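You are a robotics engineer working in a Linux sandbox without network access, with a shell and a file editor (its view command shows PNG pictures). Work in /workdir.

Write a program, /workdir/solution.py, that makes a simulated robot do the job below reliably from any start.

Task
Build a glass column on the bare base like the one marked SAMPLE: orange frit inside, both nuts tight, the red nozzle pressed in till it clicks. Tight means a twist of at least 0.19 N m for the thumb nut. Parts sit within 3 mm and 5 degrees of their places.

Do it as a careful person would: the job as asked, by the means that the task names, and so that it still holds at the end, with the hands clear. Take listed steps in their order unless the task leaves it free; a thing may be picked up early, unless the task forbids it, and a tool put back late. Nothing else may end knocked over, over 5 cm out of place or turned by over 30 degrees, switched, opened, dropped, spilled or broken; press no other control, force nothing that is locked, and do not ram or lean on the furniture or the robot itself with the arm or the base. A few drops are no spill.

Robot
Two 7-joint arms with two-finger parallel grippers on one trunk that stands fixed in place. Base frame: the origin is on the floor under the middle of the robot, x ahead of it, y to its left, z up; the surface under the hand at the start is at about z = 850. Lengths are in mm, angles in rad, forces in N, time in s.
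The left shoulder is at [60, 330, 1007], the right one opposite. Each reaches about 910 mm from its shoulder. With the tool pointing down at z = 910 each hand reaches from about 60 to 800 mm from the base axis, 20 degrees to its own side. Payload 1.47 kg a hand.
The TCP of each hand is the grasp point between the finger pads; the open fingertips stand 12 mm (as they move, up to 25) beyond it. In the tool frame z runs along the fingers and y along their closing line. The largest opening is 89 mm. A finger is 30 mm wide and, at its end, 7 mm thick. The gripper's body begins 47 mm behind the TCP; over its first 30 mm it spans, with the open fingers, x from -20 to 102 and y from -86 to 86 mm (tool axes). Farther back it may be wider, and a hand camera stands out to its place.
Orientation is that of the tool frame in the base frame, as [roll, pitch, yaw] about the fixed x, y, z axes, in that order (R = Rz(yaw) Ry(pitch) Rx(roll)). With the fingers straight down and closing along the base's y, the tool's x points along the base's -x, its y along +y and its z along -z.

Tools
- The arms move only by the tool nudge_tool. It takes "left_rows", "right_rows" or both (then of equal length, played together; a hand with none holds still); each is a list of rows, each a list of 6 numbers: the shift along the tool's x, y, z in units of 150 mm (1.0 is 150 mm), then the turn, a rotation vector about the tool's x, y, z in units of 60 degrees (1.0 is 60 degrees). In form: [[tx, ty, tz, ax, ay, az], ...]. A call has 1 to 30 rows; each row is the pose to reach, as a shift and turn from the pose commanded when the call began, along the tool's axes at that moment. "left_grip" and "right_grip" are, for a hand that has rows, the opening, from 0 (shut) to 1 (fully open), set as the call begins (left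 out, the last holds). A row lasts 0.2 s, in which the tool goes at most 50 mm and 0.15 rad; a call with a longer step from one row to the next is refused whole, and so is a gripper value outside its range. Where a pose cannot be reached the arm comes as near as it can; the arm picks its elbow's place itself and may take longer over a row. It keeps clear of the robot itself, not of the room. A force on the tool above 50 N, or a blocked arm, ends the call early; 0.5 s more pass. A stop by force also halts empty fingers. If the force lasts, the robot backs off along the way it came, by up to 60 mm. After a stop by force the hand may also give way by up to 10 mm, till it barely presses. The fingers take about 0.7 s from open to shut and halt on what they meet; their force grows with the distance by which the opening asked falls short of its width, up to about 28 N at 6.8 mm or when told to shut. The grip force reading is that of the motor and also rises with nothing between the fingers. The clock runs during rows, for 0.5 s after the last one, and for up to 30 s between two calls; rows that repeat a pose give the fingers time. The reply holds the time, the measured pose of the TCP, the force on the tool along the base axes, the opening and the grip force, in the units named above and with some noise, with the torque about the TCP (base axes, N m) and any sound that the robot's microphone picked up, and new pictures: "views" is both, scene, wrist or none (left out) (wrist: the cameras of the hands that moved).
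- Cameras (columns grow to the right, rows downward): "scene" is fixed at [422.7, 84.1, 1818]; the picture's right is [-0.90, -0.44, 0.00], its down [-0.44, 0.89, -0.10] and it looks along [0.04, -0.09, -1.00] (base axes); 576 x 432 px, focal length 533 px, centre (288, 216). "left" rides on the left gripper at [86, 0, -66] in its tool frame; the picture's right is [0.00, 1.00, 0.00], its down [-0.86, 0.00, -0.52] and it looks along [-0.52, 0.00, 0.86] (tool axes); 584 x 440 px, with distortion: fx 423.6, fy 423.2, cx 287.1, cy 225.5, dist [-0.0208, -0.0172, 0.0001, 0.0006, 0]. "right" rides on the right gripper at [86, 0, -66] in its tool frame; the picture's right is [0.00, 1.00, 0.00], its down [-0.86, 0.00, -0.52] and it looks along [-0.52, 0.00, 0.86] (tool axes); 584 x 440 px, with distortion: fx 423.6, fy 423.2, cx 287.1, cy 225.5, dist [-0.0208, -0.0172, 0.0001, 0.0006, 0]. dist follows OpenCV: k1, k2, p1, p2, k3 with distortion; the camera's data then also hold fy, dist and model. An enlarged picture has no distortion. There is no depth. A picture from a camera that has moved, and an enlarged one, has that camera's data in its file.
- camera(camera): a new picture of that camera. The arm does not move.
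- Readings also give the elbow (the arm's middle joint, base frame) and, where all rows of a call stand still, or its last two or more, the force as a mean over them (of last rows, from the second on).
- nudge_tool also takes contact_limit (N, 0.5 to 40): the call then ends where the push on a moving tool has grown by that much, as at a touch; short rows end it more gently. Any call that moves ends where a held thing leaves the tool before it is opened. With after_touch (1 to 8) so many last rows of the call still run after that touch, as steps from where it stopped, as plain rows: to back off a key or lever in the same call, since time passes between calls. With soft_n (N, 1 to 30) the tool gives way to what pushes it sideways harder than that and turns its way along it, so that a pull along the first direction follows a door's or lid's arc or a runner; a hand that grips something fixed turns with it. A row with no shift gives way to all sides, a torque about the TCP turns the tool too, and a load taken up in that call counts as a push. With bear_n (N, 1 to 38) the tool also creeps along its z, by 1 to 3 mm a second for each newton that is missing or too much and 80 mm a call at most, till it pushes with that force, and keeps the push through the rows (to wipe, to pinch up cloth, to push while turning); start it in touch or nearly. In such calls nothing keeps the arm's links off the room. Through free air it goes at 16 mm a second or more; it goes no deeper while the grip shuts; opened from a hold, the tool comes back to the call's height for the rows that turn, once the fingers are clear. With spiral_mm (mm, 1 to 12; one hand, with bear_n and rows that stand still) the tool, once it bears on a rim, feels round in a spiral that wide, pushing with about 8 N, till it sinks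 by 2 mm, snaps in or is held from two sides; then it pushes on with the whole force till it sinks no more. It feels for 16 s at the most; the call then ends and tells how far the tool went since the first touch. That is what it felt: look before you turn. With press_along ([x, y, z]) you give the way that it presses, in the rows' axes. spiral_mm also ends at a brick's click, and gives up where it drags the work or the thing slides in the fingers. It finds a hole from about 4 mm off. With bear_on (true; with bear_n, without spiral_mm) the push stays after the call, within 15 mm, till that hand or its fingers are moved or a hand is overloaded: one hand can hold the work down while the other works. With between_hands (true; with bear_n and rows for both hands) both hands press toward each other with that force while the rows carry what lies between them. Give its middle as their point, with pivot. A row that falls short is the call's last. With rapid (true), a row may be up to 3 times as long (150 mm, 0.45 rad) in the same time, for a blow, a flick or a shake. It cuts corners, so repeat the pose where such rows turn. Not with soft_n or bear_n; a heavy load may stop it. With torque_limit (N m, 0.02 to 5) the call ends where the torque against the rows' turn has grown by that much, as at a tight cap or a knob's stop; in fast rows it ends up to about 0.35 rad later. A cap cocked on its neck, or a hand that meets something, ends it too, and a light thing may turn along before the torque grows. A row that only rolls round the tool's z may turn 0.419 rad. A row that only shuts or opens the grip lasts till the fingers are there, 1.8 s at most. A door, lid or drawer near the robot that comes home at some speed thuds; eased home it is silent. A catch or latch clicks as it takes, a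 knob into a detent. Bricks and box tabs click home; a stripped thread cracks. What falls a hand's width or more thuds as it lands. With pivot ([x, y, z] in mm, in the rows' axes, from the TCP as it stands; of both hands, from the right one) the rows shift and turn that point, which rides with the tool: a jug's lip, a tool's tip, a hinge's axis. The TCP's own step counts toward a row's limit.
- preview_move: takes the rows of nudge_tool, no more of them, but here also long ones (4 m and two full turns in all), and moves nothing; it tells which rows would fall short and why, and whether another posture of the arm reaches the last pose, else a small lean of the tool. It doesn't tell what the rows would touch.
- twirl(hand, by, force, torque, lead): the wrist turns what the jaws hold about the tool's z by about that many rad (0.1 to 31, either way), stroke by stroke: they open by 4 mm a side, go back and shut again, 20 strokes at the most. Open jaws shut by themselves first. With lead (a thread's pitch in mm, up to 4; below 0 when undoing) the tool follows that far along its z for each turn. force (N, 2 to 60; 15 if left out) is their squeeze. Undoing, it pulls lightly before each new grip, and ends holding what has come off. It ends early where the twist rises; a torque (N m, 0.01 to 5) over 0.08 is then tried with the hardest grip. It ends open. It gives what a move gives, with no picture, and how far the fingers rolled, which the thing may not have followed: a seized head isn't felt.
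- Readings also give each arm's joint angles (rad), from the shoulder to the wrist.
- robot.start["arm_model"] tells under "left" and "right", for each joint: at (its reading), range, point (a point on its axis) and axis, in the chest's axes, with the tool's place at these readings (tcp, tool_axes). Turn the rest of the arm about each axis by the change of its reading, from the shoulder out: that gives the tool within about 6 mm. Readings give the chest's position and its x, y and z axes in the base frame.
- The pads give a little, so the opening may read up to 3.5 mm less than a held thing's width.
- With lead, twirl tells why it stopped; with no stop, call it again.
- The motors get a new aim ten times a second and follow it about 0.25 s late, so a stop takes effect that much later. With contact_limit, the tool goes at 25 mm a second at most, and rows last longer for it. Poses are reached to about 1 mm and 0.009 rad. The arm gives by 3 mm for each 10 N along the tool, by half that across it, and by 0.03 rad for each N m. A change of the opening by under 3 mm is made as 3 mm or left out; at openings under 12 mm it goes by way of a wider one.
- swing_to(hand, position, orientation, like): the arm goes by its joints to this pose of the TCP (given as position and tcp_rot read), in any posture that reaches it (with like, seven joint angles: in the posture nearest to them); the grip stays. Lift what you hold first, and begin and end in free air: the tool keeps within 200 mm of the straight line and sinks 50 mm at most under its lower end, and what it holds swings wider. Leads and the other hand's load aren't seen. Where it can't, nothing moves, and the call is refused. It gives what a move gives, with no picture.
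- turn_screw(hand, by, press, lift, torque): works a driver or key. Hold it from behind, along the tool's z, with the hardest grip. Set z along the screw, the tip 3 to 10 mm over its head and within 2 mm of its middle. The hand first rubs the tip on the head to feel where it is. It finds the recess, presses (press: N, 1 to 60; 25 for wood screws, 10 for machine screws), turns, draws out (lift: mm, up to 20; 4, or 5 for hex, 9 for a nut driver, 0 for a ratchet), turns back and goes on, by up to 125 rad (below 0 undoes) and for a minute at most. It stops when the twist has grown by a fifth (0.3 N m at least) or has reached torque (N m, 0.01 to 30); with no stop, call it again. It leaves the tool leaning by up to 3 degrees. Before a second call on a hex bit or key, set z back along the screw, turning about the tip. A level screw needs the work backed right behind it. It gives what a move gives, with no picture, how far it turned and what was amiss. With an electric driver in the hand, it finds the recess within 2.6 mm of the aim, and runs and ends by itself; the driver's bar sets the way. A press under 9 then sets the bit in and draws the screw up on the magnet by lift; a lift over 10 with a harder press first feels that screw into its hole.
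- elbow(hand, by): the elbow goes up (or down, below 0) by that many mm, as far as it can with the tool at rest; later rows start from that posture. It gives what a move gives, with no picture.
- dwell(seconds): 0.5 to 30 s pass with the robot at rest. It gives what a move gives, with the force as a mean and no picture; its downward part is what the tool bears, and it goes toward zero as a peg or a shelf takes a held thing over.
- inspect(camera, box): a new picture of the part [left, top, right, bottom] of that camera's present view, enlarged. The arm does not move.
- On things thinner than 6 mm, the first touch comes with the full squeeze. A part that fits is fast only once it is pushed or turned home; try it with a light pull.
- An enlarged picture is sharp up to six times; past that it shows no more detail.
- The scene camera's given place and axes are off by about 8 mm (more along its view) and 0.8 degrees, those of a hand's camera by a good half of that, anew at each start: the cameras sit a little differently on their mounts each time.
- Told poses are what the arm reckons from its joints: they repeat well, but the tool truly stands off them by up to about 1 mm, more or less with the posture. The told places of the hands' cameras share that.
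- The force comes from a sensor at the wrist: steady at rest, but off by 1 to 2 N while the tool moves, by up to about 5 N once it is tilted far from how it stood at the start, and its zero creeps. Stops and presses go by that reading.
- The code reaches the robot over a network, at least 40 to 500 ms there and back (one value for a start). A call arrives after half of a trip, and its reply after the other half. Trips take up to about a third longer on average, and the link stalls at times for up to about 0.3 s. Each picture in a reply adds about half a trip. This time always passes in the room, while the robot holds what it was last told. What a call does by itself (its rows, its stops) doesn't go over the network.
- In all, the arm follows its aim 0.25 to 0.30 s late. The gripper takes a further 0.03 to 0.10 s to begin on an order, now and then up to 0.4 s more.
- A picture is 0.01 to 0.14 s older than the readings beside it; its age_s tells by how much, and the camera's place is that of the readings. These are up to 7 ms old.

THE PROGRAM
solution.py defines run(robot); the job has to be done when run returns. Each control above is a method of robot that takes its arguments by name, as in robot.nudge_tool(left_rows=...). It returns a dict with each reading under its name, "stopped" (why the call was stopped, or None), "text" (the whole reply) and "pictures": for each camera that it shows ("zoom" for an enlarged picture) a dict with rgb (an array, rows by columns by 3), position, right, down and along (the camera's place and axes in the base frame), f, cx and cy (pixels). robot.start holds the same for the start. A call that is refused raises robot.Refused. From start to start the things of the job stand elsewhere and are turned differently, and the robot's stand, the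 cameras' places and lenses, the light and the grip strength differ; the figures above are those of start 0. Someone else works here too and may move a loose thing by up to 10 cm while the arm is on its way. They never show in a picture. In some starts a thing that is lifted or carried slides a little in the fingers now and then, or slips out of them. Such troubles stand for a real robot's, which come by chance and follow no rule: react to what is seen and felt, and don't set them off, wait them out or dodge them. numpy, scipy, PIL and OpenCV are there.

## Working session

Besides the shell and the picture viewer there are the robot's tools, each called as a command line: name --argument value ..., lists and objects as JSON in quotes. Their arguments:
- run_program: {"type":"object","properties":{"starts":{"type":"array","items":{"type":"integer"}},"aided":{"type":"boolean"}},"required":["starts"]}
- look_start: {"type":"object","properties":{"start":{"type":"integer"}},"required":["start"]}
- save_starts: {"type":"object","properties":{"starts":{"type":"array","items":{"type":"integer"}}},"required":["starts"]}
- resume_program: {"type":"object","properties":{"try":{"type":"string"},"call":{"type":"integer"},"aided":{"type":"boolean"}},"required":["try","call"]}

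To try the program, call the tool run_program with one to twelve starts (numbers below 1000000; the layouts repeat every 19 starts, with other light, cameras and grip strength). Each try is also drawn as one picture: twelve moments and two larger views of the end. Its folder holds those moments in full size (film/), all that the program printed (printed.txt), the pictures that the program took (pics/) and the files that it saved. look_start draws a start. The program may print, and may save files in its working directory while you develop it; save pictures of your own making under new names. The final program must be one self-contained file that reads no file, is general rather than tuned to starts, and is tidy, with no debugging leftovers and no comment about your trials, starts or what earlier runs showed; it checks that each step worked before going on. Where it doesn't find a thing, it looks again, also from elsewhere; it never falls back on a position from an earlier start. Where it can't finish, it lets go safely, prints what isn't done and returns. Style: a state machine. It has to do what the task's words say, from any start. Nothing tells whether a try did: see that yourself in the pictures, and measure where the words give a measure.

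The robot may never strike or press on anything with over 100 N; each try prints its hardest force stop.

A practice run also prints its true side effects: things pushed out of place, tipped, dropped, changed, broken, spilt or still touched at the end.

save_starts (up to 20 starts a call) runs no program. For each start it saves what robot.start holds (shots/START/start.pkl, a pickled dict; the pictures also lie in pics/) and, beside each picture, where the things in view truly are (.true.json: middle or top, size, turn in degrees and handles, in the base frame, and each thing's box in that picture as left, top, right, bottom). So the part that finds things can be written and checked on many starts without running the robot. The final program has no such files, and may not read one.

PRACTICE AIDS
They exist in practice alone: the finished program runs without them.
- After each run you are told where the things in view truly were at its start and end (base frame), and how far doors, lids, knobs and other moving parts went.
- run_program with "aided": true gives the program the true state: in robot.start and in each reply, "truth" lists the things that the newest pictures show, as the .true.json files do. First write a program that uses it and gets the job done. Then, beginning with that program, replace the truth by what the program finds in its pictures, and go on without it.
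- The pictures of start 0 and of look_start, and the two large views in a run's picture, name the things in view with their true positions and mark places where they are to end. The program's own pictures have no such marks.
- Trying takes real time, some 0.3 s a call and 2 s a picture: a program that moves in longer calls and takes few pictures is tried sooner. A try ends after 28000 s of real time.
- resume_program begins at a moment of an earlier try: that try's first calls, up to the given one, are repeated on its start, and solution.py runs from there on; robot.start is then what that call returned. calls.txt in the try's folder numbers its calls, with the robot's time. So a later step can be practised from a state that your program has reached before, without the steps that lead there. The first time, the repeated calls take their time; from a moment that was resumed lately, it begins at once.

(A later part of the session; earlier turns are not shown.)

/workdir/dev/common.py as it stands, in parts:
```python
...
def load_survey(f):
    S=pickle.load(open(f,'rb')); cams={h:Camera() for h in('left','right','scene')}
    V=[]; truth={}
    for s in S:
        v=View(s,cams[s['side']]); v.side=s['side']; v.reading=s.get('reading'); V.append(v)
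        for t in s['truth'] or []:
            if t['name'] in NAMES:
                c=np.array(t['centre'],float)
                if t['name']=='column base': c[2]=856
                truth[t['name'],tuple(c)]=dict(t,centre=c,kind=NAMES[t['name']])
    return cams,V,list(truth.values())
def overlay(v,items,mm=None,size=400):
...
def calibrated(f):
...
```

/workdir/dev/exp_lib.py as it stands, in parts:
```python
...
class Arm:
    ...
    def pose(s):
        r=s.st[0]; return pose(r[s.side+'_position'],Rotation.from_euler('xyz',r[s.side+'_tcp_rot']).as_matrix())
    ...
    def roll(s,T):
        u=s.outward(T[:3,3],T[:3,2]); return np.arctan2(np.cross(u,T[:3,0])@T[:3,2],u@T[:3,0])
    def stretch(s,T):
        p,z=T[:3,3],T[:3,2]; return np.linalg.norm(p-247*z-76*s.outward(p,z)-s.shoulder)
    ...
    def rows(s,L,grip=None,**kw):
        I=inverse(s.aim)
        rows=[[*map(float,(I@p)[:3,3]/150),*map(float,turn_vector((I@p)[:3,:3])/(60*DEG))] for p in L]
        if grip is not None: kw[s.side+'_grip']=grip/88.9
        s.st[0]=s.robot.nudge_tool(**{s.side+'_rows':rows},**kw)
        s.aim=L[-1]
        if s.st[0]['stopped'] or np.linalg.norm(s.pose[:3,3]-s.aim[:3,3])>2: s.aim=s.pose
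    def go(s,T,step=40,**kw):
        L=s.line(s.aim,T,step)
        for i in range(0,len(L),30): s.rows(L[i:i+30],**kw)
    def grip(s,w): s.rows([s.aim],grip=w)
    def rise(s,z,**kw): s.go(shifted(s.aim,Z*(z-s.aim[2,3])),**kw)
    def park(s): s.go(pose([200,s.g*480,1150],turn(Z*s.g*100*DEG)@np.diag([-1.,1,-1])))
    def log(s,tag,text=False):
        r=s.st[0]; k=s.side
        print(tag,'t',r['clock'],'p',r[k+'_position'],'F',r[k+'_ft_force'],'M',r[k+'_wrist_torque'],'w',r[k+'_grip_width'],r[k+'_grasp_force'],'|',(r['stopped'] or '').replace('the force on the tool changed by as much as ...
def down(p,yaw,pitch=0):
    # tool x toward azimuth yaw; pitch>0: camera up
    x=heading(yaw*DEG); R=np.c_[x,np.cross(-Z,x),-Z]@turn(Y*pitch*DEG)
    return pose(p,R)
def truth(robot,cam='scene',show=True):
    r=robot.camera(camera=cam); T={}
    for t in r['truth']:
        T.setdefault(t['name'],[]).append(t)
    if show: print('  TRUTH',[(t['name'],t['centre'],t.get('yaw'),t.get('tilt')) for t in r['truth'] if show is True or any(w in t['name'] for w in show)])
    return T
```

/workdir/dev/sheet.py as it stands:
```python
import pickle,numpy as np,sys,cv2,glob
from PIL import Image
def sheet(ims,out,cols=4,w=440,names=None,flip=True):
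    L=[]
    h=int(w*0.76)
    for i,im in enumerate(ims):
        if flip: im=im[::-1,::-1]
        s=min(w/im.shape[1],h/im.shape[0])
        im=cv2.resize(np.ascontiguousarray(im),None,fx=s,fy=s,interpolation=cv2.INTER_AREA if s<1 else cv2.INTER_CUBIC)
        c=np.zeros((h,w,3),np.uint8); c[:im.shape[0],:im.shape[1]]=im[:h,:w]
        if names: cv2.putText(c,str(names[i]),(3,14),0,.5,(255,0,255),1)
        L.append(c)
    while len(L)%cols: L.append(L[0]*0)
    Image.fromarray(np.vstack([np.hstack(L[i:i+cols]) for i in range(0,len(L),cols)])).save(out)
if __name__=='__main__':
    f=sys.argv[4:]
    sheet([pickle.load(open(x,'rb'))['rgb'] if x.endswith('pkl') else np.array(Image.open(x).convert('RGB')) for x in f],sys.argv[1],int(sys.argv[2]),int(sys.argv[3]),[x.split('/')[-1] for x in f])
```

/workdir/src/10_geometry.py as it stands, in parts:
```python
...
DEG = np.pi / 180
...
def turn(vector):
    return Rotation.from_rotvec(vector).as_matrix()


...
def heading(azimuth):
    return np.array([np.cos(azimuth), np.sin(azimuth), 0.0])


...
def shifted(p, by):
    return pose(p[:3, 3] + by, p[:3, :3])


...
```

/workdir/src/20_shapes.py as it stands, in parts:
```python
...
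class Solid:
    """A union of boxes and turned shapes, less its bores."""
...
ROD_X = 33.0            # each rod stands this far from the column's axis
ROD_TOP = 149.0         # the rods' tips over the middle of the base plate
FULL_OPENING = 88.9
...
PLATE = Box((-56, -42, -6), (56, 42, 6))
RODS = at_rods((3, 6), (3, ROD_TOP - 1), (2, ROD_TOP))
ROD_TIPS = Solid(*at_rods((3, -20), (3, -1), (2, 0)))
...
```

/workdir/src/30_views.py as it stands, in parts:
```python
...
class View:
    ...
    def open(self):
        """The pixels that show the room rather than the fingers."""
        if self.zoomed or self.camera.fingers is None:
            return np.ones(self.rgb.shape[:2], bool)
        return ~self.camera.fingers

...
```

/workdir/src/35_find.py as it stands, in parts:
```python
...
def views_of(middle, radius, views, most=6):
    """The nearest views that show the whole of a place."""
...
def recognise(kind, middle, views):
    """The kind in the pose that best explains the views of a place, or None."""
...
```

resume_program --try "015_start3" --call 65 --aided true

```text
start 3: the program ran to its end; ended at 385 s after 19 calls; force stops 0; side effects: none; picture: runs/016_start3/film.png
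truly, at the start (base frame, mm): column base middle [495.0, -111.0, 927.0], turned -144.0 degrees; outlet block middle [391.0, -271.0, 866.0], turned -103.0 degrees; seal ring middle [544.0, -10.0, 854.0], turned 58.0 degrees; column tube middle [377.0, 217.0, 892.0], turned 143.0 degrees; frit middle [387.0, -73.0, 858.0], turned -52.0 degrees; inlet block middle [314.0, -43.0, 862.0], turned 29.0 degrees; thumb nut middle [552.0, 218.0, 858.0], turned -156.0 degrees; thumb nut middle [346.0, 73.0, 858.0], turned 45.0 degrees; inlet nozzle middle [503.0, -220.0, 865.0], turned 53.0 degrees; column parts board middle [487.0, 84.0, 858.0], turned -83.0 degrees; tube cap middle [650.0, 300.0, 964.0], turned 175.0 degrees; beaker middle [660.0, -20.0, 898.0], turned -90.0 degrees; beaker middle [680.0, 80.0, 886.0], turned -90.0 degrees; tube cap middle [650.0, 342.0, 964.0], turned 175.0 degrees; sample tube middle [650.0, 300.0, 910.0], turned 175.0 degrees; tube rack middle [650.0, 300.0, 877.0], turned -90.0 degrees
truly, at the end (base frame, mm): column base middle [496.0, -111.0, 927.0], turned -146.0 degrees; outlet block middle [495.0, -111.0, 880.0], turned -146.0 degrees; seal ring middle [495.0, -111.0, 884.0], turned 56.0 degrees; column tube middle [495.0, -111.0, 930.0], turned 118.0 degrees; frit middle [495.0, -110.0, 904.0], turned -28.0 degrees; inlet block middle [495.0, -111.0, 978.0], turned 34.0 degrees; thumb nut middle [552.0, 218.0, 858.0], turned -156.0 degrees; thumb nut middle [524.0, -92.0, 995.0], turned 77.0 degrees; inlet nozzle middle [503.0, -220.0, 865.0], turned 53.0 degrees; beaker middle [660.0, -20.0, 898.0], turned -90.0 degrees; dial middle [680.0, -130.0, 898.0], turned to 0.0 degrees (shut 0.0, open 355.0); column parts board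 middle [487.0, 84.0, 858.0], turned -83.0 degrees; sponge middle [650.0, -240.0, 866.0]; beaker middle [680.0, 80.0, 886.0], turned -90.0 degrees; tube cap middle [650.0, 300.0, 964.0], turned 175.0 degrees; sample tube middle [650.0, 300.0, 910.0], turned 175.0 degrees
truly, parts that move: dial turns from 0 (shut) to 355 (open) degrees: 0 at the start, 0 to 0 on the way, 0 at the end; tip drawer slides from 0 (shut) to 380 (open) mm: 0 at the start, 0 to 0 on the way, 0 at the end; heater switch turns from 0 (shut) to 24 (open) degrees: -0 at the start, -0 to -0 on the way, -0 at the end
  TRUTH [('thumb nut', [552.0, 218.0, 858.0], -156.0, 0), ('thumb nut', [346.0, 73.0, 858.0], 45.0, 0)]
grip nut t 152.2 p [346.2, 73.1, 878.5] F [0.0, 0.2, 0.2] M [-0.02, 0.0, -0.01] w 24.7 12.3 |  
over rod t 157.2 p [521.4, -91.5, 1042.1] F [-0.2, 0.2, -0.2] M [-0.02, -0.04, -0.01] w 24.7 13.0 |  
down t 162.2 p [522.5, -91.9, 1023.5] F [0.5, -0.3, 0.5] M [0.01, -0.06, -0.02] w 24.7 12.7 | stopped in row 20 (right hand): TOUCH 
spiral t 170.4 p [521.5, -92.7, 1018.1] F [0.6, -0.3, 0.1] M [-0.01, -0.07, -0.04] w 23.9 11.2 | stopped in row 3 (right hand): it sank and bears again, or is held from two sides; the commanded pose is now the measured one {'the right tool went since the first touch': [-0.9, -0.8, -5.3]}
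twirl t 233.8 p [522.6, -91.4, 1015.4] F [0.1, 0.3, -0.1] M [-0.03, -0.01, -0.02] w 35.9 0.1 |  {'fingers rolled': 18.5, 'strokes': 7}
  TRUTH [('column base', [495.0, -111.0, 927.0], -144.0, 0), ('thumb nut', [552.0, 218.0, 858.0], -156.0, 0), ('thumb nut', [522.0, -91.0, 1000.0], 76.0, 0)]
twirl t 293.4 p [522.2, -92.0, 1014.2] F [0.1, 0.2, 0.1] M [-0.01, 0.01, -0.02] w 35.1 0.0 |  {'fingers rolled': 15.708, 'strokes': 6}
  TRUTH [('column base', [495.0, -111.0, 927.0], -144.0, 0), ('thumb nut', [552.0, 218.0, 858.0], -156.0, 0), ('thumb nut', [522.0, -91.0, 997.0], -103.0, 0)]
twirl t 369.8 p [523.6, -92.2, 1014.6] F [0.3, 0.3, 0.5] M [-0.02, 0.04, -0.02] w 35.6 0.1 |  {'fingers rolled': 14.015, 'strokes': 8}
  TRUTH [('column base', [496.0, -111.0, 927.0], -146.0, 0), ('thumb nut', [552.0, 218.0, 858.0], -156.0, 0), ('thumb nut', [524.0, -92.0, 995.0], 118.0, 0)]
twirl t 384.7 p [523.9, -92.1, 1014.7] F [0.4, 0.2, 0.3] M [-0.01, 0.06, -0.01] w 35.1 0.0 | the twist at the wrist rose to the torque asked for {'fingers rolled': 0.855, 'strokes': 2}
  TRUTH [('column base', [496.0, -111.0, 927.0], -146.0, 0), ('thumb nut', [552.0, 218.0, 858.0], -156.0, 0), ('thumb nut', [524.0, -92.0, 995.0], 77.0, 0)]
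```

```bash
cd /workdir && tail -20 runs/016_start3/calls.txt | head -12; cat > dev/exp4.py <<'E'
def run(robot):
    st=[robot.start]; L,R=(Arm(robot,h,st) for h in('left','right'))
    R.log('start'); tot=0
    while tot<33:
        st[0]=robot.twirl(hand='right',by=min(31,34-tot),lead=1); R.aim=R.pose; R.log('twirl'); tot+=st[0]['fingers rolled']
        print(st[0]['text'][-300:])
        if st[0]['stopped']: break
    truth(robot,'right',['nut','base'])
    for k in range(5):
        r=R.roll(R.aim); R.go(R.aim@pose(rotation=turn(Z*(-2.0-r))),grip=36); R.grip(0); out=[]
        for i in range(10):
            R.rows([R.aim@pose(rotation=turn(Z*.1*j)) for j in (1,2,3,4)]); out.append(st[0]['right_wrist_torque'][2])
            if abs(out[-1])>.4: break
        print(out); R.log('stroke'); R.grip(36); truth(robot,'right',['nut','base','inlet b'])
        if abs(out[-1])>.4: break
E
cat src/10_geometry.py dev/exp_lib.py dev/exp4.py > solution.py
```

```text
65 144.9 s nudge_tool
66 146.9 s nudge_tool
67 148.6 s nudge_tool
68 148.8 s camera
69 150.0 s nudge_tool
70 151.0 s nudge_tool
71 152.2 s nudge_tool
72 154.0 s nudge_tool
73 156.0 s nudge_tool
74 157.2 s nudge_tool
75 162.2 s nudge_tool
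76 170.4 s nudge_tool
```

resume_program --try "016_start3" --call 75 --aided true

```text
start 3: the program ran to its end; ended at 414 s after 74 calls; force stops 0; side effects: none; picture: runs/017_start3/film.png
truly, at the start (base frame, mm): column base middle [495.0, -111.0, 927.0], turned -144.0 degrees; outlet block middle [391.0, -271.0, 866.0], turned -103.0 degrees; seal ring middle [544.0, -10.0, 854.0], turned 58.0 degrees; column tube middle [377.0, 217.0, 892.0], turned 143.0 degrees; frit middle [387.0, -73.0, 858.0], turned -52.0 degrees; inlet block middle [314.0, -43.0, 862.0], turned 29.0 degrees; thumb nut middle [552.0, 218.0, 858.0], turned -156.0 degrees; thumb nut middle [346.0, 73.0, 858.0], turned 45.0 degrees; inlet nozzle middle [503.0, -220.0, 865.0], turned 53.0 degrees; column parts board middle [487.0, 84.0, 858.0], turned -83.0 degrees; tube cap middle [650.0, 300.0, 964.0], turned 175.0 degrees; beaker middle [660.0, -20.0, 898.0], turned -90.0 degrees; beaker middle [680.0, 80.0, 886.0], turned -90.0 degrees; tube cap middle [650.0, 342.0, 964.0], turned 175.0 degrees; sample tube middle [650.0, 300.0, 910.0], turned 175.0 degrees; tube rack middle [650.0, 300.0, 877.0], turned -90.0 degrees
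truly, at the end (base frame, mm): column base middle [488.0, -82.0, 927.0], turned 173.0 degrees; outlet block middle [488.0, -81.0, 880.0], turned 173.0 degrees; seal ring middle [487.0, -81.0, 884.0], turned 14.0 degrees; column tube middle [487.0, -81.0, 930.0], turned 76.0 degrees; frit middle [487.0, -81.0, 904.0], turned -69.0 degrees; inlet block middle [487.0, -82.0, 978.0], turned -7.0 degrees; thumb nut middle [552.0, 218.0, 858.0], turned -156.0 degrees; thumb nut middle [521.0, -86.0, 995.0], turned -16.0 degrees; beaker middle [660.0, -20.0, 898.0], turned -90.0 degrees; dial middle [680.0, -130.0, 898.0], turned to 0.0 degrees (shut 0.0, open 355.0); kitchen timer middle [680.0, -130.0, 867.0], turned -90.0 degrees; column parts board middle [487.0, 84.0, 858.0], turned -83.0 degrees; sponge middle [650.0, -240.0, 866.0]; beaker middle [680.0, 80.0, 886.0], turned -90.0 degrees; tube cap middle [650.0, 300.0, 964.0], turned 175.0 degrees; sample tube middle [650.0, 300.0, 910.0], turned 175.0 degrees
truly, parts that move: dial turns from 0 (shut) to 355 (open) degrees: 0 at the start, 0 to 0 on the way, 0 at the end; vortex speed dial turns from 0 (shut) to 120 (open) degrees: 0 at the start, 0 to 0 on the way, 0 at the end
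, [0.0, 1.0, 0.0], [0.0, 0.0, 1.0]]
fingers rolled: 18.5
strokes: 7
twirl t 281.7 p [522.9, -90.9, 1018.8] F [-0.1, -0.2, 0.2] M [0.05, -0.03, -0.01] w 35.1 0.1 |  {'fingers rolled': 15.499, 'strokes': 6}
 -0.03, -0.01]
right_grip_width: 35.1
right_grasp_force: 0.1
right_joint angles: [0.408, 0.14, 0.072, 1.726, -0.005, 1.269, 2.449]
right_elbow: [142.8, -290.0, 1289.9]
chest position: [0.0, 0.3, 1006.9]
chest axes: [[1.0, 0.0, 0.0], [0.0, 1.0, 0.0], [0.0, 0.0, 1.0]]
fingers rolled: 15.499
strokes: 6
  TRUTH [('column base', [495.0, -111.0, 927.0], -144.0, 0), ('thumb nut', [552.0, 218.0, 858.0], -156.0, 0), ('thumb nut', [522.0, -91.0, 997.0], -90.0, 0)]
[-0.02, 0.01, -0.02, -0.04, -0.04, -0.02, 0.01, 0.0, 0.01, 0.0]
stroke t 307.3 p [522.7, -91.8, 1018.1] F [-1.0, -2.3, 0.3] M [-0.01, -0.02, 0.0] w 24.7 28.1 |  
  TRUTH [('column base', [495.0, -111.0, 927.0], -144.0, 0), ('inlet block', [495.0, -110.0, 977.0], 36.0, 1), ('thumb nut', [552.0, 218.0, 858.0], -156.0, 0), ('thumb nut', [523.0, -91.0, 997.0], 39.0, 0)]
[0.01, 0.0, 0.0, -0.02, -0.02, -0.05, -0.03, 0.01, 0.0, 0.01]
stroke t 332.6 p [522.8, -91.7, 1018.1] F [-1.7, -2.4, 0.1] M [-0.08, 0.02, 0.01] w 23.9 28.1 |  
  TRUTH [('column base', [495.0, -111.0, 927.0], -144.0, 0), ('inlet block', [495.0, -110.0, 978.0], 36.0, 3), ('thumb nut', [552.0, 218.0, 858.0], -156.0, 0), ('thumb nut', [523.0, -91.0, 996.0], 166.0, 0)]
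[-0.04, 0.01, -0.03, 0.0, -0.02, -0.04, -0.01, 0.01, 0.02, 0.04]
stroke t 358.8 p [523.1, -91.6, 1017.9] F [-2.1, -1.9, -2.8] M [-0.09, -0.01, 0.04] w 23.1 27.7 |  
  TRUTH [('column base', [495.0, -110.0, 927.0], -145.0, 0), ('inlet block', [495.0, -110.0, 978.0], 35.0, 5), ('thumb nut', [552.0, 218.0, 858.0], -156.0, 0), ('thumb nut', [523.0, -91.0, 996.0], -64.0, 0)]
[0.0, 0.04, 0.0, -0.01, 0.1, 0.09, 0.11, 0.1, 0.1, 0.17]
stroke t 386.0 p [523.1, -91.6, 1018.1] F [0.2, -1.9, -3.1] M [0.0, -0.14, 0.17] w 23.1 27.7 |  
  TRUTH [('column base', [495.0, -111.0, 927.0], -145.0, 0), ('inlet block', [495.0, -111.0, 978.0], 35.0, 7), ('thumb nut', [552.0, 218.0, 858.0], -156.0, 0), ('thumb nut', [523.0, -92.0, 995.0], 71.0, 0)]
[0.22, 0.18, 0.17, -0.01, 0.23, -0.02, 0.31, 0.16, 0.27, 0.22]
stroke t 412.6 p [521.8, -90.9, 1017.8] F [-4.0, 0.1, 0.1] M [-0.11, 0.05, 0.22] w 23.7 27.9 |  
  TRUTH [('column base', [488.0, -82.0, 927.0], 173.0, 0), ('inlet block', [487.0, -82.0, 978.0], -7.0, 7), ('thumb nut', [552.0, 218.0, 858.0], -156.0, 0), ('thumb nut', [521.0, -86.0, 995.0], -16.0, 0)]
```

```bash
cd /workdir && grep -n twirl runs/017_start3/calls.txt; cat > dev/exp5.py <<'E'
def run(robot):
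    st=[robot.start]; L,R=(Arm(robot,h,st) for h in('left','right'))
    B=np.array([494.8,-110.8,0.])
    R.rise(1080); R.park()
    G=down([552,218,854+24.5],-30)
    L.go(shifted(G,200*Z),grip=45); L.go(shifted(G,40*Z)); T=truth(robot,'left',['nut'])
    c=min((t['centre'] for t in T['thumb nut']),key=lambda c:np.hypot(c[0]-552,c[1]-218)); G=down([c[0],c[1],878.5],-30)
    L.go(shifted(G,40*Z)); L.go(G); L.grip(0); L.log('grip nut'); off=L.pose[:3,3]-G[:3,3]
    L.rise(1070)
    P=down(B-33*heading(36*DEG)+Z*(1005+28.5)+off,-30); L.go(shifted(P,35*Z)); L.go(shifted(P,8*Z),views='wrist'); L.log('over rod')
    L.go(shifted(P,-14*Z),step=1,contact_limit=3); L.log('down')
    if L.pose[2,3]>P[2,3]-5: L.rows([L.aim]*3,bear_n=5,spiral_mm=3); L.log('spiral')
    tot=0
    while tot<33:
        st[0]=robot.twirl(hand='left',by=min(31,34-tot),lead=1); L.aim=L.pose; L.log('twirl'); tot+=st[0]['fingers rolled']
        if st[0]['stopped']: break
    L.rise(1080); truth(robot,'left',['nut','base','inlet b'])
    z=-Z*np.cos(48*DEG)-heading(126*DEG)*np.sin(48*DEG); x=heading(36*DEG)
    H=pose(B+28*heading(126*DEG)+Z*869.5-24*z,np.c_[x,np.cross(z,x),z]); print(L.roll(H),L.stretch(H))
    L.go(shifted(H,-60*z+150*Z),grip=0); L.go(shifted(H,-60*z+10*Z)); L.go(shifted(H,8*Z),step=5,contact_limit=4); L.log('above')
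    L.go(shifted(H,-5*Z),step=1,contact_limit=3); L.log('touch')
    L.rows([L.aim]*8,bear_n=20,bear_on=True,press_along=[float(v) for v in L.aim[:3,:3].T@-Z]); L.log('bear')
    P=down(B+33*heading(36*DEG)+Z*1018,0); R.go(shifted(P,60*Z)); R.go(P,views='both'); R.log('R at nut'); L.log('L')
E
cat src/10_geometry.py dev/exp_lib.py dev/exp5.py > solution.py
```

```text
76:76 223.6 s twirl
77:77 281.7 s twirl
```

resume_program --try "017_start3" --call 77 --aided true

```text
start 3: the program ran to its end; ended at 453 s after 23 calls; force stops 0; side effects: gc base is still touched; picture: runs/018_start3/film.png
truly, at the start (base frame, mm): column base middle [495.0, -111.0, 927.0], turned -144.0 degrees; outlet block middle [391.0, -271.0, 866.0], turned -103.0 degrees; seal ring middle [544.0, -10.0, 854.0], turned 58.0 degrees; column tube middle [377.0, 217.0, 892.0], turned 143.0 degrees; frit middle [387.0, -73.0, 858.0], turned -52.0 degrees; inlet block middle [314.0, -43.0, 862.0], turned 29.0 degrees; thumb nut middle [552.0, 218.0, 858.0], turned -156.0 degrees; thumb nut middle [346.0, 73.0, 858.0], turned 45.0 degrees; inlet nozzle middle [503.0, -220.0, 865.0], turned 53.0 degrees; column parts board middle [487.0, 84.0, 858.0], turned -83.0 degrees; tube cap middle [650.0, 300.0, 964.0], turned 175.0 degrees; beaker middle [660.0, -20.0, 898.0], turned -90.0 degrees; beaker middle [680.0, 80.0, 886.0], turned -90.0 degrees; tube cap middle [650.0, 342.0, 964.0], turned 175.0 degrees; sample tube middle [650.0, 300.0, 910.0], turned 175.0 degrees; tube rack middle [650.0, 300.0, 877.0], turned -90.0 degrees
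truly, at the end (base frame, mm): column base middle [495.0, -111.0, 927.0], turned -145.0 degrees; outlet block middle [494.0, -111.0, 880.0], turned -145.0 degrees; seal ring middle [494.0, -111.0, 884.0], turned 57.0 degrees; column tube middle [494.0, -110.0, 930.0], turned 118.0 degrees; frit middle [495.0, -110.0, 904.0], turned -27.0 degrees; inlet block middle [495.0, -111.0, 977.0], turned 35.0 degrees; thumb nut middle [467.0, -131.0, 997.0], turned 68.0 degrees; thumb nut middle [522.0, -91.0, 997.0], turned -91.0 degrees; inlet nozzle middle [503.0, -220.0, 865.0], turned 53.0 degrees; column parts board middle [487.0, 84.0, 858.0], turned -83.0 degrees; beaker middle [660.0, -20.0, 898.0], turned -90.0 degrees; dial middle [680.0, -130.0, 898.0], turned to 0.0 degrees (shut 0.0, open 355.0); kitchen timer middle [680.0, -130.0, 867.0], turned -90.0 degrees; sponge middle [650.0, -240.0, 866.0]; beaker middle [680.0, 80.0, 886.0], turned -90.0 degrees; lab cleaner bottle middle [670.0, -360.0, 962.0], turned -30.0 degrees
truly, parts that move: dial turns from 0 (shut) to 355 (open) degrees: 0 at the start, 0 to 0 on the way, 0 at the end; heater dial turns from 0 (shut) to 140 (open) degrees: 0 at the start, 0 to 0 on the way, 0 at the end
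  TRUTH [('thumb nut', [552.0, 218.0, 858.0], -156.0, 0), ('thumb nut', [522.0, -91.0, 997.0], -90.0, 0)]
grip nut t 298.6 p [552.1, 218.0, 878.7] F [-0.3, -0.2, -0.4] M [0.01, -0.04, -0.01] w 24.7 28.3 |  
over rod t 303.9 p [468.2, -130.4, 1042.0] F [0.0, 0.0, -0.9] M [0.01, 0.0, -0.02] w 24.7 28.0 |  
down t 308.9 p [467.5, -130.6, 1023.5] F [-0.3, -0.2, -0.1] M [-0.02, 0.0, -0.02] w 24.7 28.0 | stopped in row 20 (left hand): TOUCH 
twirl t 371.4 p [466.5, -129.9, 1022.5] F [-0.3, 0.1, -0.1] M [0.0, -0.04, 0.0] w 37.2 0.1 |  {'fingers rolled': 19.024, 'strokes': 7}
twirl t 428.6 p [467.2, -130.3, 1022.2] F [-0.3, -0.1, -0.4] M [0.03, -0.05, -0.01] w 35.1 0.0 |  {'fingers rolled': 14.975, 'strokes': 6}
  TRUTH [('column base', [494.0, -111.0, 927.0], -145.0, 0), ('inlet block', [494.0, -110.0, 977.0], 35.0, 0), ('thumb nut', [467.0, -131.0, 997.0], 68.0, 0), ('thumb nut', [522.0, -91.0, 997.0], -91.0, 0)]
-1.2602240787718695 341.649277167799
above t 441.6 p [468.9, -73.8, 893.6] F [0.0, -0.2, -0.1] M [0.01, -0.02, 0.01] w 0.0 19.9 |  
touch t 444.9 p [468.9, -73.7, 883.9] F [0.1, -0.1, 0.3] M [0.0, 0.0, -0.01] w 0.0 20.7 | stopped in row 13 (left hand): TOUCH 
bear t 447.2 p [468.7, -73.5, 883.8] F [-5.8, 6.2, 19.0] M [0.09, 0.08, 0.03] w 0.0 20.0 |  
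R at nut t 452.6 p [521.5, -91.9, 1017.7] F [0.2, 0.5, 0.4] M [-0.04, 0.02, -0.01] w 35.1 0.1 |  
L t 452.6 p [468.8, -73.7, 883.8] F [-6.6, 6.9, 20.9] M [0.13, 0.09, 0.01] w 0.0 19.8 |
```

```bash
cd /workdir && tail -1 runs/018_start3/calls.txt; cat > dev/exp6.py <<'E'
def run(robot):
    st=[robot.start]; L,R=(Arm(robot,h,st) for h in('left','right'))
    B=np.array([494.5,-110.9,0.]); done=0
    def to(s):
        P=down(B+s*33*heading(35.3*DEG)+Z*1018,0); R.rise(1045); R.go(shifted(P,27*Z)); R.go(P)
    for i in range(12):
        if i: to((-1)**i)
        st[0]=robot.twirl(hand='right',by=2,lead=1,torque=0.3); R.aim=R.pose; R.log('twirl')
        done=done+1 if st[0]['stopped'] else 0
        if done>=4: break
    truth(robot,'right',['nut','base','inlet b'])
    for s in (1,-1):
        to(s); R.grip(0); out=[]
        for i in range(14):
            R.rows([R.aim@pose(rotation=turn(Z*.04))]*3); out.append((st[0]['right_wrist_torque'][2],st[0]['right_grip_width']))
        print(out); R.grip(36); truth(robot,'right',['nut','base','inlet b'])
E
cat src/10_geometry.py dev/exp_lib.py dev/exp6.py > solution.py
```

```text
100 452.6 s nudge_tool
```

resume_program --try "018_start3" --call 100 --aided true

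```text
start 3: the program ran to its end; ended at 685 s after 86 calls; force stops 0; side effects: gc base is still touched; picture: runs/019_start3/film.png
truly, at the start (base frame, mm): column base middle [495.0, -111.0, 927.0], turned -144.0 degrees; outlet block middle [391.0, -271.0, 866.0], turned -103.0 degrees; seal ring middle [544.0, -10.0, 854.0], turned 58.0 degrees; column tube middle [377.0, 217.0, 892.0], turned 143.0 degrees; frit middle [387.0, -73.0, 858.0], turned -52.0 degrees; inlet block middle [314.0, -43.0, 862.0], turned 29.0 degrees; thumb nut middle [552.0, 218.0, 858.0], turned -156.0 degrees; thumb nut middle [346.0, 73.0, 858.0], turned 45.0 degrees; inlet nozzle middle [503.0, -220.0, 865.0], turned 53.0 degrees; column parts board middle [487.0, 84.0, 858.0], turned -83.0 degrees; tube cap middle [650.0, 300.0, 964.0], turned 175.0 degrees; beaker middle [660.0, -20.0, 898.0], turned -90.0 degrees; beaker middle [680.0, 80.0, 886.0], turned -90.0 degrees; tube cap middle [650.0, 342.0, 964.0], turned 175.0 degrees; sample tube middle [650.0, 300.0, 910.0], turned 175.0 degrees; tube rack middle [650.0, 300.0, 877.0], turned -90.0 degrees
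truly, at the end (base frame, mm): column base middle [497.0, -113.0, 927.0], turned -145.0 degrees; outlet block middle [496.0, -113.0, 880.0], turned -145.0 degrees; seal ring middle [496.0, -113.0, 884.0], turned 56.0 degrees; column tube middle [496.0, -113.0, 930.0], turned 117.0 degrees; frit middle [496.0, -112.0, 904.0], turned -28.0 degrees; inlet block middle [496.0, -113.0, 977.0], turned 35.0 degrees; thumb nut middle [469.0, -133.0, 997.0], turned -5.0 degrees; thumb nut middle [525.0, -94.0, 997.0], turned 84.0 degrees; column parts board middle [487.0, 84.0, 858.0], turned -83.0 degrees; beaker middle [660.0, -20.0, 898.0], turned -90.0 degrees; dial middle [680.0, -130.0, 898.0], turned to 0.0 degrees (shut 0.0, open 355.0); sponge middle [650.0, -240.0, 866.0]; beaker middle [680.0, 80.0, 886.0], turned -90.0 degrees; tube rack middle [650.0, 300.0, 877.0], turned -90.0 degrees; sample tube middle [650.0, 300.0, 910.0], turned 175.0 degrees; tube cap middle [650.0, 300.0, 964.0], turned 175.0 degrees
truly, parts that move: dial turns from 0 (shut) to 355 (open) degrees: 0 at the start, 0 to 0 on the way, 0 at the end
.2 p [523.1, -91.3, 1018.2] F [0.1, 0.4, 0.0] M [-0.04, -0.01, -0.01] w 35.1 0.1 |  {'fingers rolled': 2.007, 'strokes': 2}
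twirl t 501.6 p [467.8, -131.9, 1017.8] F [0.2, 0.6, 0.1] M [-0.06, 0.0, -0.01] w 38.0 0.1 |  {'fingers rolled': 2.007, 'strokes': 2}
twirl t 515.4 p [523.6, -91.0, 1018.1] F [-0.4, 0.5, 0.3] M [-0.04, -0.07, -0.01] w 38.0 0.1 |  {'fingers rolled': 2.007, 'strokes': 2}
twirl t 528.9 p [467.8, -131.9, 1018.0] F [-0.1, 0.4, 0.1] M [-0.04, -0.03, -0.01] w 35.1 0.1 |  {'fingers rolled': 2.007, 'strokes': 2}
twirl t 542.5 p [524.4, -91.2, 1017.5] F [0.1, 0.0, 0.5] M [0.03, 0.0, 0.0] w 35.1 0.0 |  {'fingers rolled': 2.007, 'strokes': 2}
twirl t 556.5 p [468.5, -132.3, 1017.6] F [0.1, 0.3, 0.2] M [-0.02, 0.0, -0.01] w 37.7 0.0 |  {'fingers rolled': 2.007, 'strokes': 2}
twirl t 570.4 p [525.0, -90.6, 1017.4] F [0.2, 0.2, -0.1] M [-0.01, 0.02, -0.01] w 37.7 0.1 |  {'fingers rolled': 2.007, 'strokes': 2}
twirl t 591.9 p [468.9, -133.2, 1018.6] F [0.0, 0.3, 0.1] M [-0.02, -0.02, -0.01] w 37.7 0.0 | the twist at the wrist rose to the torque asked for {'fingers rolled': 0.855, 'strokes': 2}
twirl t 611.1 p [522.4, -93.1, 1017.9] F [-0.1, 0.3, 0.1] M [-0.02, -0.03, 0.0] w 37.7 0.0 | the twist at the wrist rose to the torque asked for {'fingers rolled': 0.838, 'strokes': 2}
twirl t 629.9 p [467.1, -132.6, 1017.5] F [-0.3, 0.0, 0.0] M [0.03, -0.05, 0.0] w 37.7 0.1 | the twist at the wrist rose to the torque asked for {'fingers rolled': 0.838, 'strokes': 2}
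  TRUTH [('column base', [496.0, -113.0, 927.0], -145.0, 0), ('inlet block', [496.0, -113.0, 977.0], 35.0, 0), ('thumb nut', [469.0, -133.0, 997.0], -3.0, 0), ('thumb nut', [524.0, -94.0, 997.0], 85.0, 0)]
[(0.23, 24.7), (0.2, 24.7), (0.15, 24.7), (0.14, 24.7), (0.12, 24.7), (0.07, 24.7), (0.05, 24.4), (0.04, 24.4), (0.0, 23.9), (-0.02, 23.9), (0.0, 23.1), (0.14, 23.1), (0.29, 23.1), (0.47, 23.7)]
  TRUTH [('column base', [497.0, -113.0, 927.0], -145.0, 0), ('inlet block', [496.0, -113.0, 977.0], 35.0, 0), ('thumb nut', [469.0, -133.0, 997.0], -3.0, 0), ('thumb nut', [524.0, -94.0, 997.0], 84.0, 0)]
[(0.19, 24.7), (0.16, 24.7), (0.15, 24.7), (0.14, 24.7), (0.08, 24.7), (0.08, 24.7), (0.03, 24.4), (-0.01, 24.4), (-0.01, 23.9), (-0.01, 23.1), (0.02, 23.1), (0.26, 23.1), (0.42, 23.1), (0.35, 23.7)]
  TRUTH [('column base', [497.0, -113.0, 927.0], -145.0, 0), ('inlet block', [496.0, -113.0, 977.0], 35.0, 0), ('thumb nut', [469.0, -133.0, 997.0], -5.0, 0), ('thumb nut', [525.0, -94.0, 997.0], 84.0, 0)]
```

```bash
cd /workdir && tail -2 runs/019_start3/calls.txt; cat > dev/exp7.py <<'E'
def run(robot):
    st=[robot.start]; L,R=(Arm(robot,h,st) for h in('left','right'))
    B=np.array([496.4,-113.1,0.])
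    R.rise(1080); z=L.aim[:3,2]; L.go(shifted(L.aim,10*Z)); L.go(shifted(L.aim,-60*z)); L.rise(1100); L.park()
    G=down([503,-220,864+24.5],0)
    R.go(shifted(G,190*Z),grip=40); R.go(shifted(G,40*Z)); T=truth(robot,'right',['nozzle'])
    c=T['inlet nozzle'][0]['centre']; G=down([c[0],c[1],888.5],0)
    R.go(shifted(G,40*Z)); R.go(G); R.grip(0); R.log('grip nozzle'); off=R.pose[:3,3]-G[:3,3]
    R.rise(1075)
    P=down(B+Z*(989+38.5)+off,35); R.go(shifted(P,45*Z)); R.go(shifted(P,6*Z),views='wrist'); R.log('over hole')
    R.go(shifted(P,-9*Z),step=1,contact_limit=3); R.log('down')
    for n in (4,8,12,16,20,25):
        R.rows([R.aim]*6,bear_n=n); R.log('bear')
        if 'click' in st[0]['text']: break
    print(st[0]['text'][-200:])
    R.grip(30); R.rise(1050); truth(robot,'right',['nozzle','inlet b'])
E
cat src/10_geometry.py dev/exp_lib.py dev/exp7.py > solution.py
```

```text
185 684.7 s nudge_tool
186 684.9 s camera
```

resume_program --try "019_start3" --call 185 --aided true

```text
start 3: the program ran to its end; ended at 725 s after 24 calls; force stops 0; side effects: none; picture: runs/020_start3/film.png
truly, at the start (base frame, mm): column base middle [495.0, -111.0, 927.0], turned -144.0 degrees; outlet block middle [391.0, -271.0, 866.0], turned -103.0 degrees; seal ring middle [544.0, -10.0, 854.0], turned 58.0 degrees; column tube middle [377.0, 217.0, 892.0], turned 143.0 degrees; frit middle [387.0, -73.0, 858.0], turned -52.0 degrees; inlet block middle [314.0, -43.0, 862.0], turned 29.0 degrees; thumb nut middle [552.0, 218.0, 858.0], turned -156.0 degrees; thumb nut middle [346.0, 73.0, 858.0], turned 45.0 degrees; inlet nozzle middle [503.0, -220.0, 865.0], turned 53.0 degrees; column parts board middle [487.0, 84.0, 858.0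], turned -83.0 degrees; tube cap middle [650.0, 300.0, 964.0], turned 175.0 degrees; beaker middle [660.0, -20.0, 898.0], turned -90.0 degrees; beaker middle [680.0, 80.0, 886.0], turned -90.0 degrees; tube cap middle [650.0, 342.0, 964.0], turned 175.0 degrees; sample tube middle [650.0, 300.0, 910.0], turned 175.0 degrees; tube rack middle [650.0, 300.0, 877.0], turned -90.0 degrees
truly, at the end (base frame, mm): column base middle [497.0, -113.0, 927.0], turned -145.0 degrees; outlet block middle [497.0, -113.0, 880.0], turned -145.0 degrees; seal ring middle [496.0, -113.0, 884.0], turned 56.0 degrees; column tube middle [496.0, -113.0, 930.0], turned 117.0 degrees; frit middle [496.0, -112.0, 904.0], turned -28.0 degrees; inlet block middle [497.0, -113.0, 977.0], turned 35.0 degrees; thumb nut middle [469.0, -133.0, 997.0], turned -5.0 degrees; thumb nut middle [525.0, -94.0, 997.0], turned 84.0 degrees; inlet nozzle middle [497.0, -113.0, 996.0], turned 89.0 degrees; dial middle [680.0, -130.0, 898.0], turned to 0.0 degrees (shut 0.0, open 355.0); beaker middle [660.0, -20.0, 898.0], turned -90.0 degrees; sponge middle [650.0, -240.0, 866.0]; column parts board middle [487.0, 84.0, 858.0], turned -83.0 degrees; beaker middle [680.0, 80.0, 886.0], turned -90.0 degrees; lab cleaner bottle middle [670.0, -360.0, 962.0], turned -30.0 degrees; tube cap middle [650.0, 300.0, 964.0], turned 175.0 degrees
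truly, parts that move: dial turns from 0 (shut) to 355 (open) degrees: 0 at the start, 0 to 0 on the way, 0 at the end
  TRUTH [('inlet nozzle', [503.0, -220.0, 865.0], 53.0, 0)]
grip nozzle t 702.5 p [503.1, -220.3, 888.3] F [-0.3, 0.2, 0.3] M [-0.01, -0.07, 0.0] w 14.0 27.8 |  
over hole t 706.9 p [497.4, -113.5, 1034.8] F [0.2, 0.8, 0.5] M [-0.08, 0.02, 0.0] w 14.0 27.8 |  
down t 709.5 p [496.7, -113.4, 1027.0] F [-0.2, 0.5, 0.4] M [-0.04, -0.04, 0.01] w 14.0 28.3 | stopped in row 8 (right hand): TOUCH 
bear t 711.5 p [496.6, -113.5, 1025.3] F [-1.1, 0.1, 3.3] M [-0.07, -0.02, 0.0] w 14.0 27.5 |  
bear t 713.5 p [496.5, -113.6, 1024.1] F [-2.9, -0.9, 7.7] M [-0.1, 0.04, 0.0] w 14.0 28.4 |  
bear t 715.5 p [497.3, -113.1, 1022.2] F [-4.7, -2.0, 12.0] M [-0.13, 0.09, 0.0] w 14.0 27.6 |  
bear t 717.5 p [497.6, -113.3, 1018.0] F [-6.0, -2.6, 15.3] M [-0.09, 0.08, 0.0] w 14.0 27.9 |  {'heard': 'snap'}
bear t 719.5 p [497.8, -113.3, 1017.7] F [-6.3, -2.0, 19.3] M [-0.06, 0.06, 0.0] w 14.0 28.1 |  
bear t 721.5 p [498.9, -112.5, 1014.0] F [-5.4, -1.4, 23.2] M [-0.07, 0.05, 0.0] w 14.0 27.9 |  
bow: [113.9, -304.0, 1299.0]
right joints allow a turn about the tool's z of: [3.142, -2.793]
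chest position: [-0.5, 0.3, 1006.9]
chest axes: [[1.0, 0.0, 0.0005], [0.0, 1.0, 0.0], [-0.0005, 0.0, 1.0]]
  TRUTH [('inlet block', [497.0, -113.0, 977.0], 35.0, 0), ('inlet nozzle', [497.0, -113.0, 996.0], 89.0, 4)]
```

```bash
cd /workdir && sed -i 's/^ROD_TOP = 149.0 /ROD_TOP = 148.0 /; s/^PLATE = .*/PLATE = Box((-56, -42, -7), (56, 42, 7))/; s/^RODS = at_rods((3, 6)/RODS = at_rods((3, 7)/' src/20_shapes.py && sed -i 's/c\[2\]=856/c[2]=857/' dev/common.py && (python3 dev/det0.py 0 > /tmp/a0 & python3 dev/det0.py 1 > /tmp/a1; wait; cat /tmp/a0 /tmp/a1)
```

```text
start0/ 9
  base [0.58 e0.9 t1/0] 0.00;  outlet [0.53 e15.8 t178/0] 0.10;  seal [0.72 e1.3 t2/0] 0.34;  glass [0.33 e1.5 t0/0] 0.12;  frit [0.68 e1.9 t1/0] 0.19;  inlet [0.58 e0.8 t1/0] 0.00;  thumb [0.55 e1.4 t90/90] [0.72 e1.2 t4/0] 0.44;  nozzle [0.61 e1.1 t1/0] 0.00;  parts [0.62 e1.4 t0/0] 0.00;14 [-0.65 -0.25 -0.17]
start13 6
  base [0.56 e1.0 t3/0] 0.00;  outlet [0.51 e15.6 t179/0] 0.12;  seal [0.73 e1.9 t2/0] 0.35;  glass [0.31 e1.8 t0/0] 0.10;  frit [0.34 e3.8 t24/90] 0.15;  inlet [0.41 e0.5 t1/0] 0.00;  thumb [0.64 e2.0 t2/0] [0.77 e0.7 t2/0] 0.39;  nozzle [0.55 e2.5 t0/0] 0.12;  parts [0.65 e2.2 t0/0] 0.00;16 [ 1.05 -0.41  0.33]
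start16 9
  base [0.58 e2.0 t2/0] 0.00;  outlet [0.50 e15.8 t179/0] 0.26;  seal [0.57 e2.4 t63/62] 0.33;  glass [0.34 e1.8 t0/0] 0.13;  frit [0.62 e2.0 t1/0] 0.00;  inlet [0.48 e2.9 t2/0] 0.00;  thumb [0.68 e2.0 t4/0] [0.75 e1.8 t3/0] 0.35;  nozzle [0.63 e2.9 t1/0] 0.07;  parts [0.57 e0.6 t0/0] 0.00;14 [0.05 1.57 0.86]
start2/ 9
  base [0.70 e2.2 t1/0] 0.05;  outlet [0.52 e1.2 t1/0] 0.13;  seal [0.78 e1.3 t1/0] 0.36;  glass [0.32 e0.5 t0/0] 0.16;  frit [0.69 e1.4 t0/0] 0.18;  inlet [0.64 e1.4 t2/0] 0.00;  thumb [0.77 e1.7 t2/0] [0.53 e1.1 t88/90] 0.42;  nozzle [0.73 e1.9 t1/0] 0.00;  parts [0.68 e0.9 t0/0] 0.00;14 [-0.98 -0.16  0.01]
start10 7
  base [0.49 e1.3 t1/0] 0.00;  outlet [0.52 e2.2 t1/0] 0.18;  seal [0.77 e1.4 t1/0] 0.32;  glass [0.27 e0.8 t0/0] 0.11;  frit [0.59 e1.4 t3/0] 0.04;  inlet [0.65 e1.8 t39/39] 0.00;  thumb [0.71 e1.1 t3/0] [0.66 e1.1 t5/0] 0.41;  nozzle [0.59 e2.1 t1/0] 0.00;  parts [0.65 e1.3 t0/0] 0.13;14 [0.96 0.68 0.28]
start15 8
  base [0.59 e1.4 t1/0] 0.00;  outlet [0.48 e1.9 t0/0] 0.08;  seal [0.15 e6.4 t53/0] 0.34;  glass [0.32 e1.0 t0/0] 0.12;  frit [0.64 e0.7 t1/0] 0.16;  inlet [0.70 e2.7 t2/0] 0.00;  thumb [0.71 e0.5 t3/0] [0.66 e0.9 t1/0] 0.42;  nozzle [0.66 e1.3 t1/0] 0.14;  parts [0.71 e2.1 t0/0] 0.00;14 [-0.04  0.62  0.21]
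start18 8
  base [0.59 e3.4 t0/0] 0.00;  outlet [0.52 e0.9 t0/0] 0.10;  seal [0.82 e1.0 t1/0] 0.37;  glass [0.36 e1.7 t0/0] 0.20;  frit [0.67 e0.9 t0/0] 0.06;  inlet [0.58 e0.9 t1/0] 0.00;  thumb [0.60 e0.9 t43/43] [0.76 e1.0 t2/0] 0.40;  nozzle [0.74 e0.9 t0/0] 0.17;  parts [0.63 e1.1 t0/0] 0.00;14 [ 0.01 -0.9  -0.49]
start8/ 9
  base [0.65 e2.6 t2/0] 0.00;  outlet [0.51 e1.9 t1/0] 0.38;  seal [0.73 e1.9 t1/180] [0.76 e1.9 t1/180] 0.38;  glass [0.35 e1.2 t0/0] 0.12;  frit [0.50 e1.1 t2/0] 0.16;  inlet [0.60 e1.1 t0/0] 0.00;  thumb [0.75 e1.8 t3/0] [0.75 e1.6 t3/0] 0.39;  nozzle [0.74 e1.7 t0/0] 0.15;  parts [0.54 e1.3 t1/0] 0.00;14 [-0.28 -0.94 -0.56]
```

View /workdir/v/a0.png

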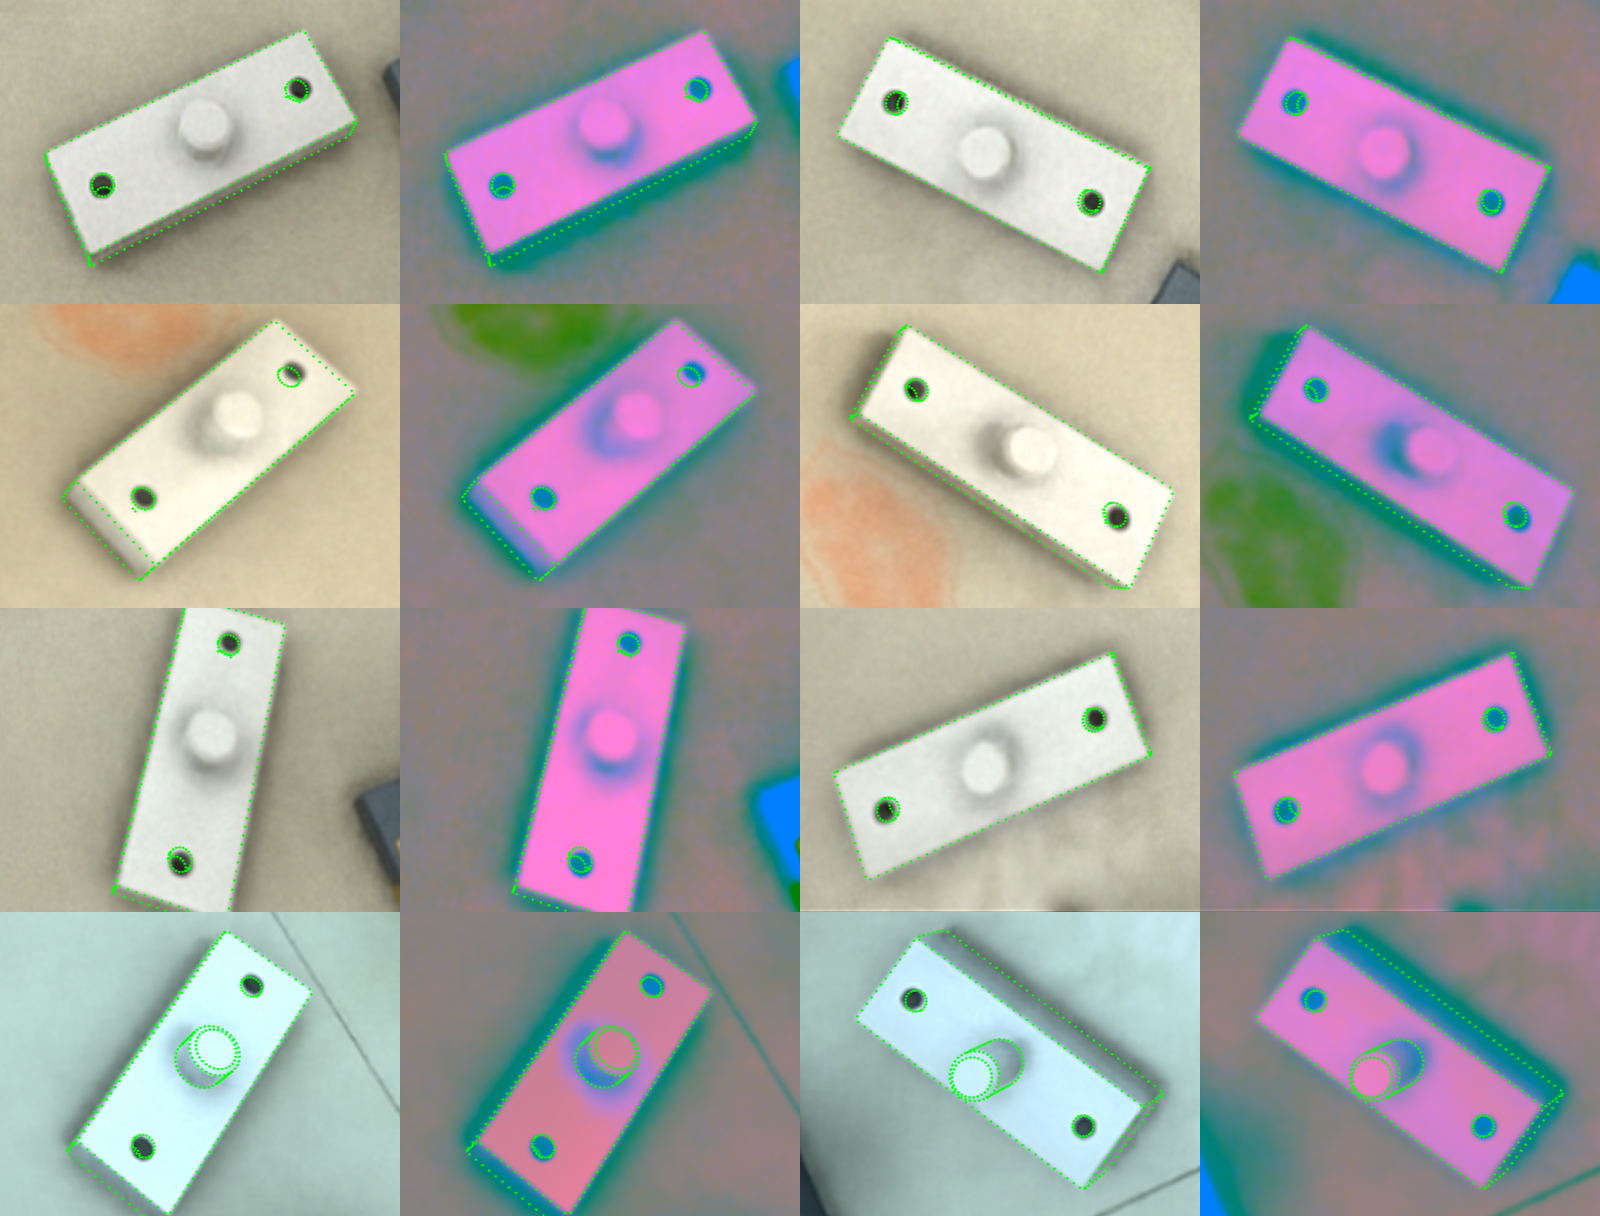

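```bash
cd /workdir && cat > dev/hard.py <<'E'
exec(open('dev/common.py').read())
ims=[]
for n,k,mm in((13,FRIT,30),(15,RING,40),(10,INLET,70),(16,RING,35),(18,NUT,35)):
    cams,V,truth,grid,fm,th=calibrated(f'runs/008_start{n}/survey.pkl')
    c=max([x for x in truth if x['kind'] is k],key=lambda x:x['tilt'])['centre']
    t=recognise(k,c,V); print(n,t.middle,t.axis,t.pose[:3,0])
    vs=views_of(c,20,V)
    for v in (vs*3)[:5]:
        ims.append(overlay(v,[(k.solid,t.pose)] ,mm,300) if n not in(13,15) else overlay(v,[(Solid(Box((0,0,0),(.1,.1,.1))),pose(c))],mm,300))
sheet(ims,'v/a.png',5,300)
E
python3 dev/hard.py
```

```text
13 [622.44 211.46 859.82] [-0.11 -0.39  0.91] [ 0.02 -0.92 -0.39]
15 [608.7  197.2  869.18] [-0.    0.01  1.  ] [0.99 0.16 0.  ]
10 [518.68 218.45 863.4 ] [-0.06  0.63  0.77] [1.   0.08 0.  ]
16 [497.09 187.47 864.94] [-0.89  0.05  0.46] [-0.45 -0.29 -0.84]
18 [383.    30.07 860.83] [-0.67  0.07  0.74] [-0.73  0.07 -0.68]
```

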